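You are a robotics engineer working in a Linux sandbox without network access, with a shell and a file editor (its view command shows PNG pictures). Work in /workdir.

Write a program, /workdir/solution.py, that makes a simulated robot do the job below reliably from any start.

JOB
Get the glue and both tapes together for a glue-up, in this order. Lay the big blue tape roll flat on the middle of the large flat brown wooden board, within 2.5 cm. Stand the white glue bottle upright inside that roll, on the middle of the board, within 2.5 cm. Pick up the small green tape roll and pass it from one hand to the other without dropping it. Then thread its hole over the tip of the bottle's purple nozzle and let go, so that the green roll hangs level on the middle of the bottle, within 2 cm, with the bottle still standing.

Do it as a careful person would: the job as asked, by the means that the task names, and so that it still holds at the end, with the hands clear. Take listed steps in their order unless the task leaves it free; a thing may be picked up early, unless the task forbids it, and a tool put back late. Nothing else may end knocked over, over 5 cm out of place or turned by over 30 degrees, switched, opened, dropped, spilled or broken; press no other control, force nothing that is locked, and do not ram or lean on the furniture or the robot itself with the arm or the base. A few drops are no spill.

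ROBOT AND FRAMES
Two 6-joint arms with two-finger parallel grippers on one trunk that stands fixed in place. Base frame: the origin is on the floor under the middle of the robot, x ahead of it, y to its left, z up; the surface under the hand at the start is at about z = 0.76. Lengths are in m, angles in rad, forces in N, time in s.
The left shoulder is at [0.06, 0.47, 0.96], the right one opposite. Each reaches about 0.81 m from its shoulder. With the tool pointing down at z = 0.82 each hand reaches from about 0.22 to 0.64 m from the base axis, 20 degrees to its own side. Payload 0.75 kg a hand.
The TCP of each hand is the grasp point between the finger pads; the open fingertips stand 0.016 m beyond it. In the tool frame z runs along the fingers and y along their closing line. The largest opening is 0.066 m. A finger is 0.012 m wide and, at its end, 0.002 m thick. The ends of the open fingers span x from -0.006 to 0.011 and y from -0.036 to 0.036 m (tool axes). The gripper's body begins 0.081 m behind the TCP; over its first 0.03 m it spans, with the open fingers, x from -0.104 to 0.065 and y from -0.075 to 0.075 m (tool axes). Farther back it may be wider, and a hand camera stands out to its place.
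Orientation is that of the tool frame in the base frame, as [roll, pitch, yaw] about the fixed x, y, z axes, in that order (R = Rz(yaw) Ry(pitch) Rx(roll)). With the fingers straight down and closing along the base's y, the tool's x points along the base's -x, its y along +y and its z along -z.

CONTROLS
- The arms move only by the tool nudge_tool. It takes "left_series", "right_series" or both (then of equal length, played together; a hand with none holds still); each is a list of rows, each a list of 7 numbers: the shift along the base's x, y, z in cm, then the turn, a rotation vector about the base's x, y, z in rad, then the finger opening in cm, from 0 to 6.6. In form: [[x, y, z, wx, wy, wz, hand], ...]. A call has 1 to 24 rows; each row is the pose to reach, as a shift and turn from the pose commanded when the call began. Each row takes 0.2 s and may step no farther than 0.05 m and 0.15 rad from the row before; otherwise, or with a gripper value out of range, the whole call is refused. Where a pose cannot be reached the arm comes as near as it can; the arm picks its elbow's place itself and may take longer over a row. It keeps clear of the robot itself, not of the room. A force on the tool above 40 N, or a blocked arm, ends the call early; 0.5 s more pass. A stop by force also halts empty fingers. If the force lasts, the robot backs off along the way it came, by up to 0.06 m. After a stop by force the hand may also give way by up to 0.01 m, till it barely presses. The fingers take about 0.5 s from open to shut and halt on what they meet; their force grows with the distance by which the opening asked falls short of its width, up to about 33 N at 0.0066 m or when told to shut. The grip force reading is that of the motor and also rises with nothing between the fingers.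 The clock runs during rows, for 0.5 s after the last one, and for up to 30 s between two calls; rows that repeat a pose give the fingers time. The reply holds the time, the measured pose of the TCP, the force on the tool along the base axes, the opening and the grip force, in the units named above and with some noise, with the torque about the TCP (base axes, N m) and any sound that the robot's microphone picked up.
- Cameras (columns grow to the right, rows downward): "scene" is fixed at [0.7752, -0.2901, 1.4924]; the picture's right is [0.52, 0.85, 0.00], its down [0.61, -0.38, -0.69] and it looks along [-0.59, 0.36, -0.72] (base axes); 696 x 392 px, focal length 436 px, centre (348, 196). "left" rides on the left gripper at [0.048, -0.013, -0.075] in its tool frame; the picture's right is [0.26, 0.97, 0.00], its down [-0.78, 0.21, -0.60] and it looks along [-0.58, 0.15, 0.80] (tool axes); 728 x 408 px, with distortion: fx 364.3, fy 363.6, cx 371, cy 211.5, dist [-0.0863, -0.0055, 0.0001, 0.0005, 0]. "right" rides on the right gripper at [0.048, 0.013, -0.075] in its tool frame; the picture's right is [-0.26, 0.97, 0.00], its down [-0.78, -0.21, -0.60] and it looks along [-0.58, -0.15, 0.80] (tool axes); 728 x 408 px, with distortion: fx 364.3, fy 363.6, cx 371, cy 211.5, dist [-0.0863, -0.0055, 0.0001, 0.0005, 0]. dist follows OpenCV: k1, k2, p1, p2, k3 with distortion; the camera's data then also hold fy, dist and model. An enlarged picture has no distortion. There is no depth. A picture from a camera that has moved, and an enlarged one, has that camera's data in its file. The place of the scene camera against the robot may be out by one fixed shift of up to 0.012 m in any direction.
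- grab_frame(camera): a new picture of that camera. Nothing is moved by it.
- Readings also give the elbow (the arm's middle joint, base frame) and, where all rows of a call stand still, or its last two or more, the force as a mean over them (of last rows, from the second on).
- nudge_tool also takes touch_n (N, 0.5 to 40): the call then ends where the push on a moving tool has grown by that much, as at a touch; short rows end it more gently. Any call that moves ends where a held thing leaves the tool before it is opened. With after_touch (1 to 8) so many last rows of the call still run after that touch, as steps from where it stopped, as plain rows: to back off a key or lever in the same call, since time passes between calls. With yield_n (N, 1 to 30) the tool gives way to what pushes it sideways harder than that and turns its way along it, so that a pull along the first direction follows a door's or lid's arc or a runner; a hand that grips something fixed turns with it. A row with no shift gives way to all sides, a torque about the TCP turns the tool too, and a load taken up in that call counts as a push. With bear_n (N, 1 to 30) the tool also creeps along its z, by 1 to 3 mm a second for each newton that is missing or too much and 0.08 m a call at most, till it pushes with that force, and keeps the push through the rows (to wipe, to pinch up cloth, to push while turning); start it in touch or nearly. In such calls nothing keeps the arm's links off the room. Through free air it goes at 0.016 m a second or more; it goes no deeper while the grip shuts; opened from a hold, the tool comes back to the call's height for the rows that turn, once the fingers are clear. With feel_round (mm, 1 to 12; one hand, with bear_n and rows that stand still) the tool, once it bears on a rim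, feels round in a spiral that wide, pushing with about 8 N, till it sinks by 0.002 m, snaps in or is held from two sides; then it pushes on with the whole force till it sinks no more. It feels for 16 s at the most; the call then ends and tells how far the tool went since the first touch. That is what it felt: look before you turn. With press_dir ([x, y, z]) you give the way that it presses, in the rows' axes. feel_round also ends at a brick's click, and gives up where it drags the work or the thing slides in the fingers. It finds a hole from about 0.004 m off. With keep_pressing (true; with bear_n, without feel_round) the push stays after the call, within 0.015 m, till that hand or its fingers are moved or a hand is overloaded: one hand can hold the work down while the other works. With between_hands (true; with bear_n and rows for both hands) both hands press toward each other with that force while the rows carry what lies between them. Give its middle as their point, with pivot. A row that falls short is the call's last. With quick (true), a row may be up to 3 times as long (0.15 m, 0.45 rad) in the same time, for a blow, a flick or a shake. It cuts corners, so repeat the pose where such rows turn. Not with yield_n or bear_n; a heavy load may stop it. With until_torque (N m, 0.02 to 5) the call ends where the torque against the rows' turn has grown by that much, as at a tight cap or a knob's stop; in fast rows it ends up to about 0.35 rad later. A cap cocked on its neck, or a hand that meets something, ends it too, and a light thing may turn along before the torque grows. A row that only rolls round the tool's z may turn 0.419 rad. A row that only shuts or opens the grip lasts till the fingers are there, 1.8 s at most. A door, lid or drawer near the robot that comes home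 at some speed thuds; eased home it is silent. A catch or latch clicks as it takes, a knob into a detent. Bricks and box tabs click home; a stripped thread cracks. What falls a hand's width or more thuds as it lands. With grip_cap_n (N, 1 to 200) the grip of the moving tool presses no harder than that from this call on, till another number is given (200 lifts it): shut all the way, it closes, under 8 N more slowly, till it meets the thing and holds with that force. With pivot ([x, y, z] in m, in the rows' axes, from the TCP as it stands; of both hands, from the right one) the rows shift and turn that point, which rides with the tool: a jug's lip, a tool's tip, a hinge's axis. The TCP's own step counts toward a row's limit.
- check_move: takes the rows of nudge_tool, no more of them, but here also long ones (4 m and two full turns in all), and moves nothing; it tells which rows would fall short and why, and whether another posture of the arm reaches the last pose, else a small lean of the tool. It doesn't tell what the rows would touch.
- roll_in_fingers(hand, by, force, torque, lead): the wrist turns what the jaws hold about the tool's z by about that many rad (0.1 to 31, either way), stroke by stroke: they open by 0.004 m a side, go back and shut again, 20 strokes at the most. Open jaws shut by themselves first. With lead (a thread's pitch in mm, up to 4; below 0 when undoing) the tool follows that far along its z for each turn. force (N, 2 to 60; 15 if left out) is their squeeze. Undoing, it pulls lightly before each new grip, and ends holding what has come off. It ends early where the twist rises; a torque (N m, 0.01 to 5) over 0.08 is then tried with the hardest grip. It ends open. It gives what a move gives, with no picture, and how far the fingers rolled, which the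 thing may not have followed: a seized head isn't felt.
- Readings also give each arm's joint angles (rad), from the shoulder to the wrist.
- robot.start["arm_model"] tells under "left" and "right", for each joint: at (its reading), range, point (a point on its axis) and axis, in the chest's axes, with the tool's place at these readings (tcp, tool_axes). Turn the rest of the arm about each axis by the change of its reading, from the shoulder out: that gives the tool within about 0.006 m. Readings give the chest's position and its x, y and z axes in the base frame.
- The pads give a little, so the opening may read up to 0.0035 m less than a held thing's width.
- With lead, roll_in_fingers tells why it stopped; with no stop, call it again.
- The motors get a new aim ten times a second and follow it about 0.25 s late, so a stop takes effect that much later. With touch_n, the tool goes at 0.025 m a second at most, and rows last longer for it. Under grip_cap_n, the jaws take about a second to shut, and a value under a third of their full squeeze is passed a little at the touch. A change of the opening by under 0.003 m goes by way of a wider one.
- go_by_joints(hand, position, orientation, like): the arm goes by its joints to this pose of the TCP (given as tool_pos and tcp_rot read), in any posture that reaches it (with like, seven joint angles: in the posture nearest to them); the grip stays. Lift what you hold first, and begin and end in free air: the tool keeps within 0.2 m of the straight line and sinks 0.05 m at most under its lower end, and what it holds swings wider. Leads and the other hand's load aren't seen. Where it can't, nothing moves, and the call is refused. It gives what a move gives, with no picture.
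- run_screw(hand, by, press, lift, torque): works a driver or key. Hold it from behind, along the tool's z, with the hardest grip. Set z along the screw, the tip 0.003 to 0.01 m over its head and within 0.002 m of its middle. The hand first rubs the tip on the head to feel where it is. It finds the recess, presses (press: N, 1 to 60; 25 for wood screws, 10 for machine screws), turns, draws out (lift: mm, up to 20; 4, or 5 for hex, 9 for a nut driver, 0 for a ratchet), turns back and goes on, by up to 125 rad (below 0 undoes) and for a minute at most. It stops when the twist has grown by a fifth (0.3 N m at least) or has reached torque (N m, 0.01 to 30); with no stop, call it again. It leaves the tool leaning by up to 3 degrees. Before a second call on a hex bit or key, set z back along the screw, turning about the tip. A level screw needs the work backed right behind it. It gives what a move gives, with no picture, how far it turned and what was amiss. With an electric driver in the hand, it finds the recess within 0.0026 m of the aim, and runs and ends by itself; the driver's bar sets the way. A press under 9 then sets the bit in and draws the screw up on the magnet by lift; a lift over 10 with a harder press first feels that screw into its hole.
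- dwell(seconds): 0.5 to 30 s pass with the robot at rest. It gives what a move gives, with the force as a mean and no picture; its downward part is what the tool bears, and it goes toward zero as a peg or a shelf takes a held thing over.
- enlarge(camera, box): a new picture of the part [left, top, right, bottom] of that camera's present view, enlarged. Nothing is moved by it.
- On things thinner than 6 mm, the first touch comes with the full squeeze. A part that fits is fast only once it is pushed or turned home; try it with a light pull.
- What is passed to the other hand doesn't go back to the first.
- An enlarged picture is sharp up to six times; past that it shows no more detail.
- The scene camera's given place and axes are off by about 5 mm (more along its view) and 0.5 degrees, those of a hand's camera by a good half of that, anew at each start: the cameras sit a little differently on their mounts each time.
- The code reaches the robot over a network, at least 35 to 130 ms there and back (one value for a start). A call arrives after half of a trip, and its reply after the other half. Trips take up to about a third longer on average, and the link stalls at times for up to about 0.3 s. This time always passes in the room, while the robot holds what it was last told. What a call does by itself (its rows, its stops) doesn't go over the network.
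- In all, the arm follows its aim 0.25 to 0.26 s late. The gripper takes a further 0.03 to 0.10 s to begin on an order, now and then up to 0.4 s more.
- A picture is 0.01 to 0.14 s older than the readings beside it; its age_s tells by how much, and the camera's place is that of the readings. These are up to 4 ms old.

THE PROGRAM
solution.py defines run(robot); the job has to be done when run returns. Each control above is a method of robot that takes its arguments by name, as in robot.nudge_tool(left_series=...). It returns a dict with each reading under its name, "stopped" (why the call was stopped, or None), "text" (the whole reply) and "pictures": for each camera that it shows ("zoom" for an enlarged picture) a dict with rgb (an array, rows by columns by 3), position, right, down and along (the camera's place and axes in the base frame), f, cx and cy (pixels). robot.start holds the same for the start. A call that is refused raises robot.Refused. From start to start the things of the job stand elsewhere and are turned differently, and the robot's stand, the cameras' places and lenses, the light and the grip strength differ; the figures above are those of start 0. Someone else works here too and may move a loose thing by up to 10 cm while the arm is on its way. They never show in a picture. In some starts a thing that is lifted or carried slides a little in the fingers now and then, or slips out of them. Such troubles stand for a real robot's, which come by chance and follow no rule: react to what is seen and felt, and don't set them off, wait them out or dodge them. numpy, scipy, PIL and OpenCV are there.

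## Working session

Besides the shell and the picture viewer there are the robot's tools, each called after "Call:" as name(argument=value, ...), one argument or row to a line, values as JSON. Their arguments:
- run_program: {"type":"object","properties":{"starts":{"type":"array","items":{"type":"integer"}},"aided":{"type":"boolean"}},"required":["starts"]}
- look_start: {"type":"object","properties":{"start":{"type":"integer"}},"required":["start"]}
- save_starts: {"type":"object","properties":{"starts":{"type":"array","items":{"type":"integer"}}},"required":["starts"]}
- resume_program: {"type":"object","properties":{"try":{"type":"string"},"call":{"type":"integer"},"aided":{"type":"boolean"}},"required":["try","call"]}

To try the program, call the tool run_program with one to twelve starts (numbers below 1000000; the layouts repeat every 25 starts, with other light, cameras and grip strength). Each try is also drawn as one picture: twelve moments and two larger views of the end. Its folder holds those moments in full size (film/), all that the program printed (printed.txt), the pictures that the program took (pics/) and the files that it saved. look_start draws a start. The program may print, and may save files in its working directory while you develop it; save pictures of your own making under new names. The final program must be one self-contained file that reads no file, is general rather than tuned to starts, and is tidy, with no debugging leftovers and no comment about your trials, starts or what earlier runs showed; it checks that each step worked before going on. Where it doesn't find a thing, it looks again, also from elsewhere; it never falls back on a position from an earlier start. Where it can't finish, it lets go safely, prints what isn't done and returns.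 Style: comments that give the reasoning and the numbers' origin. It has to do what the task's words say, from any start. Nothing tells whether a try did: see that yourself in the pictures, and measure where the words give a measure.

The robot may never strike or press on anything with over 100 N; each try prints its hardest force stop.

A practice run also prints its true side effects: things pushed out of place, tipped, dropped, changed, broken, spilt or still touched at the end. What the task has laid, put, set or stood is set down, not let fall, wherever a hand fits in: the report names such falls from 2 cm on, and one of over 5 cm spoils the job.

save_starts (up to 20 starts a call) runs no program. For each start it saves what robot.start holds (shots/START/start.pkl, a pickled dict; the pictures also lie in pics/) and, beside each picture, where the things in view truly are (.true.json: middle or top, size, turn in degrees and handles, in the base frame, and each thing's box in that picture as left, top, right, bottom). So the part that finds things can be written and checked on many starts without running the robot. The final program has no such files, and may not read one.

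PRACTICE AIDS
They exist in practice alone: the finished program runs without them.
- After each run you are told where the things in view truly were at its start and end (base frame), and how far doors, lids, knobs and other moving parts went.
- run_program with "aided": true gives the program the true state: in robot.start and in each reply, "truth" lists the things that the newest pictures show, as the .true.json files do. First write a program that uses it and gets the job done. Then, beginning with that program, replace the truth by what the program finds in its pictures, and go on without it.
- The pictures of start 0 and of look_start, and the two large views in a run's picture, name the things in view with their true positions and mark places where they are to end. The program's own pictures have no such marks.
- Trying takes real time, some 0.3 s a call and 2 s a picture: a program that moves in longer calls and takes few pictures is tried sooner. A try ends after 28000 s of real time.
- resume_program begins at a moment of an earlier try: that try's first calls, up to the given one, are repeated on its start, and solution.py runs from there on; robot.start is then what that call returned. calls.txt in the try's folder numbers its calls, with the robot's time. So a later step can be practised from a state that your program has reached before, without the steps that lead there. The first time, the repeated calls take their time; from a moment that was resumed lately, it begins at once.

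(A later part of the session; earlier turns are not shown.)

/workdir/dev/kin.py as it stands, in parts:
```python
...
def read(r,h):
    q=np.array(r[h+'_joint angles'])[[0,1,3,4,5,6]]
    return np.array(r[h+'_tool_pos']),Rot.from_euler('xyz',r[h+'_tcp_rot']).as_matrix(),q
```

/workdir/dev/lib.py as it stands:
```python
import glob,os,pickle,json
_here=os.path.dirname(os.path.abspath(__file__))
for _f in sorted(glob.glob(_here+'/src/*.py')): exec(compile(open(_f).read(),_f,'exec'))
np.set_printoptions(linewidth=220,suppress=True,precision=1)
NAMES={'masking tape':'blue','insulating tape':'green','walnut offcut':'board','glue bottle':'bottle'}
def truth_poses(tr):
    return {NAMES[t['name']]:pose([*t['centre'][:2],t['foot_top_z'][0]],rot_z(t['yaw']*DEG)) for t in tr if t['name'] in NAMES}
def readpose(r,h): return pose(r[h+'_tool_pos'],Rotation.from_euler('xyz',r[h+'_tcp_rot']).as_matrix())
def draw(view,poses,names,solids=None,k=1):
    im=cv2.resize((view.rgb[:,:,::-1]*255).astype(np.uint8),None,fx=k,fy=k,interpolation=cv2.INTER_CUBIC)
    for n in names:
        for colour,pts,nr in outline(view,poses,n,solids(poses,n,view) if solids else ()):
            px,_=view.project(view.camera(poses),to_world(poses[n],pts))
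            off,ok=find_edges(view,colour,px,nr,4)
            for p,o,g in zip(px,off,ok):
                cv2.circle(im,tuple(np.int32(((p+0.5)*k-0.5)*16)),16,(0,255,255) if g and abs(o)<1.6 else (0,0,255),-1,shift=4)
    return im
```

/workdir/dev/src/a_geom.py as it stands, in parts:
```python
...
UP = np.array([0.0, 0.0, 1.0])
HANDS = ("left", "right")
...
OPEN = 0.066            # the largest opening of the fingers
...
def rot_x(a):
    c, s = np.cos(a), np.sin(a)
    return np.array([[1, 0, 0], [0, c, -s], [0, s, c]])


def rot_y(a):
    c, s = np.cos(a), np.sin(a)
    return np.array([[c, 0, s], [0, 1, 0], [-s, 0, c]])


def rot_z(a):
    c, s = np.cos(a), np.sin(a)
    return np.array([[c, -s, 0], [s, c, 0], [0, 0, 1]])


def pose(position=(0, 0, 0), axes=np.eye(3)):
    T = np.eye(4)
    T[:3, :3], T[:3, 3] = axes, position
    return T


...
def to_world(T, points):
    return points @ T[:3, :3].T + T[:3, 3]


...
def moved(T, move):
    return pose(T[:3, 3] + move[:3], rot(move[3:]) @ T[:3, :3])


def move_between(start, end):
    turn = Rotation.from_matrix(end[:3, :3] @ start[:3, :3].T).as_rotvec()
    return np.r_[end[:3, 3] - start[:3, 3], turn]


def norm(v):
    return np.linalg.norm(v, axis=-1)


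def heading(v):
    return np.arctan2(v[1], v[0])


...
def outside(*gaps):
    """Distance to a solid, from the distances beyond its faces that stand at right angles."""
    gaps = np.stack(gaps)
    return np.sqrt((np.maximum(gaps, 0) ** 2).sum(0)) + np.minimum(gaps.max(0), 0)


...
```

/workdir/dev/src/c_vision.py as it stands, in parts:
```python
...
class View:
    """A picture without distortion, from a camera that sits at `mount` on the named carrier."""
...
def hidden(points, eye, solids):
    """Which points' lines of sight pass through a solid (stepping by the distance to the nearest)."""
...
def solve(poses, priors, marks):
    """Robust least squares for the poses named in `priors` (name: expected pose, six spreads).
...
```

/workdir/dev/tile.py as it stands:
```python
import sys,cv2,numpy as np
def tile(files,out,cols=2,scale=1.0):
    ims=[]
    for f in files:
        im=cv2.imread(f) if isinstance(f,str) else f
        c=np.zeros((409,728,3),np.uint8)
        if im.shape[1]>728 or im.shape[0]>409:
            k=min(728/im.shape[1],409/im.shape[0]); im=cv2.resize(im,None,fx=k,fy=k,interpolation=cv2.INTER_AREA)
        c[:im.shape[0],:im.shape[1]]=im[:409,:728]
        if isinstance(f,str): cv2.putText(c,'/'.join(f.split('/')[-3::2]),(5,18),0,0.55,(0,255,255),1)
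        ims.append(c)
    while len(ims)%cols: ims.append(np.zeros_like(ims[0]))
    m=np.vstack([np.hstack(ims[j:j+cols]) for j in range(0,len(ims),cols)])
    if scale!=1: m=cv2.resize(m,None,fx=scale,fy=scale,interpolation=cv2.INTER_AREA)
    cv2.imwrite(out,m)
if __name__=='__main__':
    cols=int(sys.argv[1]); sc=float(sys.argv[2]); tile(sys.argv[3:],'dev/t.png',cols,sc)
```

View /workdir/dev/t.png

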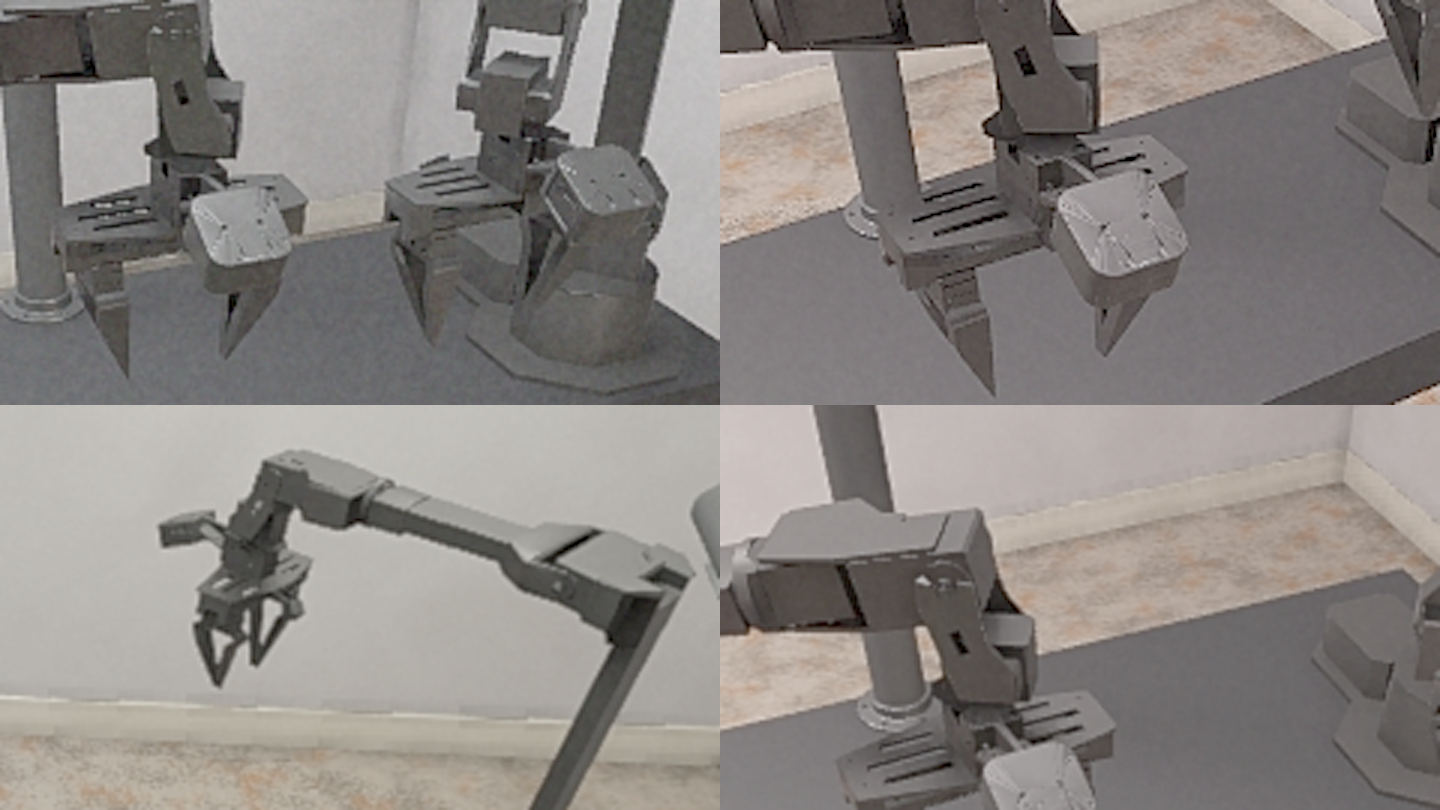

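```bash
cd /workdir
cat > dev/src/d_arm.py <<'E'


# ---------------------------------------------------------------------------------------------
# The arms. Lengths and ranges are those of robot.start["arm_model"]: a waist, two pitch joints
# and a wrist whose three axes meet, so the joints for a pose follow in closed form.
# ---------------------------------------------------------------------------------------------

SIDE = {"left": -1.0, "right": 1.0}         # the left arm's waist and rolls count the other way round
SHOULDER = {hand: np.array([0.06, -0.47 * SIDE[hand], 0.96]) for hand in HANDS}
UPPER, BEND = np.hypot(0.05955, 0.3), np.arctan2(0.05955, 0.3)     # the upper arm is cranked
FORE, HAND = 0.3, 0.1997
LOW = np.array([-3.05, -1.81, 0.04, -2.96, -1.83, -2.96])
HIGH = np.array([3.05, 1.22, 3.10, 2.96, 2.19, 2.96])
TOOL_AXES = rot_y(np.pi / 2)                # the tool frame when the hand points straight ahead
FINGERTIP = 0.016                           # how far the fingertips stand beyond the TCP


class Trouble(Exception):
    """A step did not go as planned; the job goes on from whatever is then seen."""


def links(hand, q):
    """Elbow, wrist and tool pose for the joints q."""
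    waist = rot_z(SIDE[hand] * q[0])
    elbow = SHOULDER[hand] + waist @ rot_y(q[1] + BEND) @ (UPPER * UP)
    fore = waist @ rot_y(q[1] + q[2] - np.pi / 2)
    wrist = elbow + FORE * fore[:, 0]
    axes = fore @ rot_x(SIDE[hand] * q[3]) @ rot_y(q[4]) @ rot_x(SIDE[hand] * q[5]) @ TOOL_AXES
    return elbow, wrist, pose(wrist + HAND * axes[:, 2], axes)


def tool_at(hand, q):
    return links(hand, q)[2]


def joints_for(hand, T):
    """The joints for a tool pose, elbow up, with the wrist bent either way; none if out of reach."""
    wrist = T[:3, 3] - HAND * T[:3, 2] - SHOULDER[hand]
    span = norm(wrist)
    if not 0.1 < span < UPPER + FORE - 0.002:
        return []
    shoulder = (np.arctan2(norm(wrist[:2]), wrist[2]) - BEND
                - np.arccos((UPPER ** 2 + span ** 2 - FORE ** 2) / (2 * UPPER * span)))
    elbow = np.pi + BEND - np.arccos((UPPER ** 2 + FORE ** 2 - span ** 2) / (2 * UPPER * FORE))
    M = (rot_z(heading(wrist)) @ rot_y(shoulder + elbow - np.pi / 2)).T @ T[:3, :3] @ TOOL_AXES.T
    return [np.array([SIDE[hand] * heading(wrist), shoulder, elbow, SIDE[hand] * np.arctan2(k * M[1, 0], -k * M[2, 0]),
                      k * np.arccos(np.clip(M[0, 0], -1, 1)), SIDE[hand] * np.arctan2(k * M[0, 1], k * M[0, 2])])
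            for k in (1, -1)]


def tool_axes(azimuth, tilt, spin=0.0):
    """Fingers that lean from straight down toward the azimuth, spun about themselves. With no
    spin they close level and the camera is on the low side."""
    return rot_z(azimuth) @ rot_y(np.pi / 2 - tilt) @ rot_x(spin) @ TOOL_AXES


def dead_band(hand, q):
    """How far each joint's aim lies from the joint while it moves down and while it moves up:
    sag and friction, in mrad, measured against the levers of upper arm, forearm and hand."""
    upper, fore = UPPER * np.sin(q[1] + BEND), FORE * np.sin(q[1] + q[2])
    tool = HAND * tool_at(hand, q)[:3, 2] @ rot_z(SIDE[hand] * q[0])[:, 0]
    down = [-2.7, -15.2 - 91.6 * upper - 42.9 * fore - 16.1 * tool, -0.4 - 47.9 * fore - 5.4 * tool, -4, -3 - 17 * tool, -4]
    up = [2.7, -2 - 20 * upper + 5 * fore, 7 - 23.9 * fore - 3.7 * tool, 4, 4 - 19 * tool, 4]
    return np.array([down, up]) * 1e-3


def finger_distance(p, opening):
    """Distance to the fingers, in the tool frame: wedges that thicken outward from their tips."""
    back, out = FINGERTIP - p[..., 2], np.abs(p[..., 1]) - opening / 2
    return outside(np.maximum(-back, back - 0.1), np.maximum(-out, 0.82 * (out - np.minimum(0.003 + 0.7 * back, 0.036))),
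                   np.abs(p[..., 0] - 0.002) - 0.005 - 0.17 * back)


# Balls (x, y, z, radius in the tool frame) that fill the gripper's body as it is described:
# the rail, the block on the -x side, the camera and the wrist.
BODY_BALLS = np.array([[x, y, -0.096, 0.021] for x in (-0.014, 0.014) for y in (-0.056, -0.02, 0.02, 0.056)]
                      + [[-0.055, 0, -0.112, 0.028], [-0.08, 0, -0.108, 0.03], [0.048, 0.013, -0.088, 0.02],
                         [0.048, -0.013, -0.088, 0.02], [0, 0, -0.13, 0.036], [0, 0, -0.165, 0.036]])


def finger_balls(opening):
    return np.array([[0.002, side * (opening / 2 + out), z, radius] for side in (-1, 1) for out, z, radius in
                     ((0.003, 0.011, 0.005), (0.007, 0.0, 0.008), (0.012, -0.015, 0.012), (0.017, -0.036, 0.018),
                      (0.017, -0.062, 0.018))])


class Arm:
    """One arm. Its true joints differ from its readings by `offset`, and its true tool pose from
    that of the true joints by the small move `rest`; pictures keep both up to date. Postures
    outside this class are always true joints."""

    def __init__(self, robot, hand):
        self.robot, self.hand = robot, hand
        self.offset, self.rest = np.zeros(6), np.zeros(6)
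        self.bias = np.zeros(6)             # what a load adds to the dead band
        self.grip = OPEN                    # the opening last asked for
        self.take(robot.start)
        self.aim = self.read.copy()

    def take(self, reply):
        joints = np.delete(reply[self.hand + "_joint angles"], 2)     # the third of the seven is no joint
        self.read_pose = pose(reply[self.hand + "_tool_pos"],
                              Rotation.from_euler("xyz", reply[self.hand + "_tcp_rot"]).as_matrix())
        # The tool's position reads more steadily than the joints do, so it sets the first three.
        for _ in range(2):
            slip = self.read_pose[:3, 3] - tool_at(self.hand, joints)[:3, 3]
            joints[:3] += np.linalg.lstsq(self.jacobian(joints)[:3, :3], slip, rcond=0.05)[0]
        self.read, self.width = joints, reply[self.hand + "_width"]

    @property
    def q(self):
        return self.read + self.offset

    def tool(self, q=None):
        return moved(tool_at(self.hand, self.q if q is None else q), self.rest)

    def jacobian(self, q):
        T = tool_at(self.hand, q)
        return np.stack([move_between(T, tool_at(self.hand, q + 1e-5 * e)) for e in np.eye(6)], 1) / 1e-5

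    def calibrate(self, T):
        """Makes the model agree with the seen tool pose, mostly by the joints: they are what sags."""
        J = self.jacobian(self.q)
        spread = J @ J.T * 0.03 ** 2 + np.diag([0.003] * 3 + [0.006] * 3) ** 2
        error = move_between(tool_at(self.hand, self.q), T)
        self.offset = self.offset + 0.03 ** 2 * J.T @ np.linalg.solve(spread, error)
        self.rest = move_between(tool_at(self.hand, self.q), T)

    def postures(self, T):
        return [q for q in joints_for(self.hand, moved(T, -self.rest)) if self.margins(q).min() > 0]

    def margins(self, q):
        return np.minimum(q - self.offset - LOW, HIGH - q + self.offset)

    def line(self, q, *goals, step=0.02):
        """The postures along straight lines from q through the tool poses, or None if the arm
        cannot follow them without a jump."""
        path = [q]
        for goal in goals:
            start = self.tool(path[-1])
            move = move_between(start, goal)
            count = int(max(norm(move[:3]) / step, norm(move[3:]) / (4 * step))) + 1
            for share in np.arange(1, count + 1) / count:
                near = [q for q in self.postures(moved(start, share * move)) if np.abs(q - path[-1]).max() < 0.3 + 5 * step]
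                if not near:
                    return None
                path.append(near[0])
        return path

    def balls(self, q, opening):
        """Balls that fill the fingers, the gripper's body and the arm's links, in the base frame."""
        elbow, wrist, _ = links(self.hand, q)
        hand = np.vstack([finger_balls(opening), BODY_BALLS])
        rods = np.vstack([np.linspace(wrist, elbow, 8), np.linspace(elbow, SHOULDER[self.hand], 7)[1:]])
        return np.vstack([np.c_[to_world(self.tool(q), hand[:, :3]), hand[:, 3]], np.c_[rods, np.full(len(rods), 0.04)]])

    def send(self, aims, **options):
        """Plays joint aims as rows of nudge_tool, none of them over its limits of 5 cm and 0.15 rad."""
        poses = []
        for before, aim in zip([self.aim, *aims], aims):
            move = move_between(tool_at(self.hand, before), tool_at(self.hand, aim))
            count = int(max(norm(move[:3]) / 0.04, norm(move[3:]) / 0.12)) + 1
            poses += list(np.linspace(before, aim, count + 1)[1:])
        for first in range(0, len(poses), 24):
            start, chunk = tool_at(self.hand, self.aim), poses[first:first + 24]
            rows = [(np.r_[move_between(start, tool_at(self.hand, aim)), self.grip] * [100, 100, 100, 1, 1, 1, 100])
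                    .round(5).tolist() for aim in chunk]
            self.aim = chunk[-1]
            self.call(self.robot.nudge_tool, **{self.hand + "_series": rows}, **options)

    def call(self, control, **arguments):
        try:
            reply = control(**arguments)
        except self.robot.Refused as refusal:
            self.aim = self.read + dead_band(self.hand, self.read).mean(0)
            raise Trouble(f"the {self.hand} arm refused a move: {refusal}") from refusal
        self.take(reply)
        if reply["stopped"]:
            self.aim = self.read + dead_band(self.hand, self.read).mean(0)
            raise Trouble(f"the {self.hand} arm stopped: {reply['stopped']}")

    def follow(self, path, speed):
        """Moves along postures, easing in and out. Each joint is aimed past its goal by the edge
        of its dead band, which brings the tool to within a millimetre or two."""
        path = np.array(path) - self.offset
        moves = [move_between(tool_at(self.hand, a), tool_at(self.hand, b)) for a, b in zip(path, path[1:])]
        way = np.cumsum([0] + [max(norm(m[:3]), 0.2 * norm(m[3:]), 1e-6) for m in moves])
        count = int(1.5 * way[-1] / (0.2 * speed)) + 2
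        shares = (1 - np.cos(np.pi * np.arange(1, count + 1) / count)) / 2
        at, aim, aims = self.read, self.aim, []
        for q in np.stack([np.interp(shares * way[-1], way, joint) for joint in path.T], 1):
            driven = np.abs(q - at) > 0.001
            down, up = dead_band(self.hand, q) + self.bias
            aim, at = np.where(driven, q + np.where(q > at, up, down), aim), np.where(driven, q, at)
            aims.append(aim)
        driven = aim != self.aim
        self.send(aims + [aim])
        miss = at - self.read
        if np.abs(miss).max() > 0.15:
            raise Trouble(f"the {self.hand} arm did not follow its path")
        self.bias = np.clip(self.bias + 0.5 * miss * driven, -0.012, 0.012)

    def glide(self, *goals, speed=0.06):
        path = self.line(self.q, *goals, step=0.01)
        if path is None:
            raise Trouble(f"the {self.hand} arm cannot reach its goal from here")
        self.follow(path, speed)

    def swing(self, goal):
        """Goes straight in joint space; legs of 0.9 rad at most leave the robot no other way."""
        start, goal = self.read, goal - self.offset
        for q in np.linspace(start, goal, int(np.abs(goal - start).max() / 0.9) + 2)[1:]:
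            down, up = dead_band(self.hand, q)
            self.aim, self.bias = q + np.where(goal > start, up, down), np.zeros(6)
            T = tool_at(self.hand, self.aim)
            self.call(self.robot.go_by_joints, hand=self.hand, position=T[:3, 3].tolist(),
                      orientation=roll_pitch_yaw(T), like=np.insert(self.aim, 2, 0).tolist())

    def fingers(self, opening):
        """Sets the opening, with rows that stand still to give the fingers their second."""
        self.grip, self.bias = float(np.clip(opening, 0, OPEN)), np.zeros(6)
        self.send([self.aim] * 5)
E
python3 - <<'E'
import re
p='/workdir/dev/src/a_geom.py'; s=open(p).read()
s=s.replace('''def norm(v):''','''def roll_pitch_yaw(T):
    yaw = np.arctan2(T[1, 0], T[0, 0])
    R = rot_z(-yaw) @ T[:3, :3]
    return [float(np.arctan2(-R[1, 2], R[1, 1])), float(np.arctan2(-R[2, 0], R[0, 0])), float(yaw)]


def norm(v):''')
open(p,'w').write(s)
E
cat > dev/t1.py <<'E'
import sys; sys.path.insert(0,'dev')
from lib import *
import time
from tile import tile
class R: pass
for i in (0,3,7):
    r=R(); r.start=pickle.load(open(f'shots/{i}/start.pkl','rb'))
    for h in HANDS:
        a=Arm(r,h); print(move_between(a.tool(),a.read_pose)*1000, np.array(a.postures(a.read_pose))-a.read, np.array(roll_pitch_yaw(a.read_pose))-r.start[h+'_tcp_rot'])
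t=time.time()
for k in range(1000): a.postures(a.read_pose)
print(time.time()-t); t=time.time()
for k in range(1000): a.balls(a.q,0.05)
print(time.time()-t)
MT=pickle.load(open('dev/mounts.pkl','rb'))
ims=[]
for run in ['runs/006_start4','runs/006_start11']:
    log=pickle.load(open(run+'/log.pkl','rb'))
    for h in HANDS:
        S=[e for e in log if e['kind']=='shot' and e['hand']==h][-5:]
        for e in (S[0],S[2]):
            v=View(e['r']['pictures']['zoom'],h,MT[h]); w=e['state'][h+'_width']
            g=np.stack(np.meshgrid(np.arange(0,v.size[0],2),np.arange(0,v.size[1],2)),-1).reshape(-1,2)
            d=np.c_[(g-v.centre)/v.f,np.ones(len(g))]; P=to_world(MT[h],d*0.13)
            m=hidden(P,MT[h][:3,3],[lambda p:finger_distance(p,w)]).reshape(-1,(v.size[0]+1)//2)
            im=np.uint8(255*v.rgb[:,:,::-1]**0.6).copy(); cs,_=cv2.findContours(m.astype(np.uint8),cv2.RETR_LIST,cv2.CHAIN_APPROX_NONE)
            cv2.drawContours(im,[c*2 for c in cs],-1,(0,255,0),1); ims.append(im)
tile(ims[:4]+ims[5::2],'dev/t.png',2,0.9)
E
python3 dev/t1.py
```

```text
[ 0.  -0.  -0.  -0.4 -1.   0.7] [[ 0. -0.  0. -0. -0.  0.]] [ 0.   0.  -6.3]
[-0.  -0.  -0.  -0.8 -0.8 -0.5] [[ 0.  0. -0. -0.  0.  0.]] [ 0. -0.  0.]
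[ 0.  -0.  -0.  -0.8 -0.7  3.6] [[ 0. -0.  0. -0. -0.  0.]] [0. 0. 0.]
[ 0.   0.  -0.  -2.1 -1.7 -1.4] [[ 0.  0. -0. -0.  0.  0.]] [0. 0. 0.]
[ 0.  -0.  -0.  -0.6  0.7  0.2] [[-0.  0. -0.  0.  0. -0.]] [0. 0. 0.]
[-0.  -0.  -0.  -0.9 -1.5 -1.1] [[ 0. -0.  0. -0. -0.  0.]] [0. 0. 0.]
0.09855008125305176
0.20698046684265137
```

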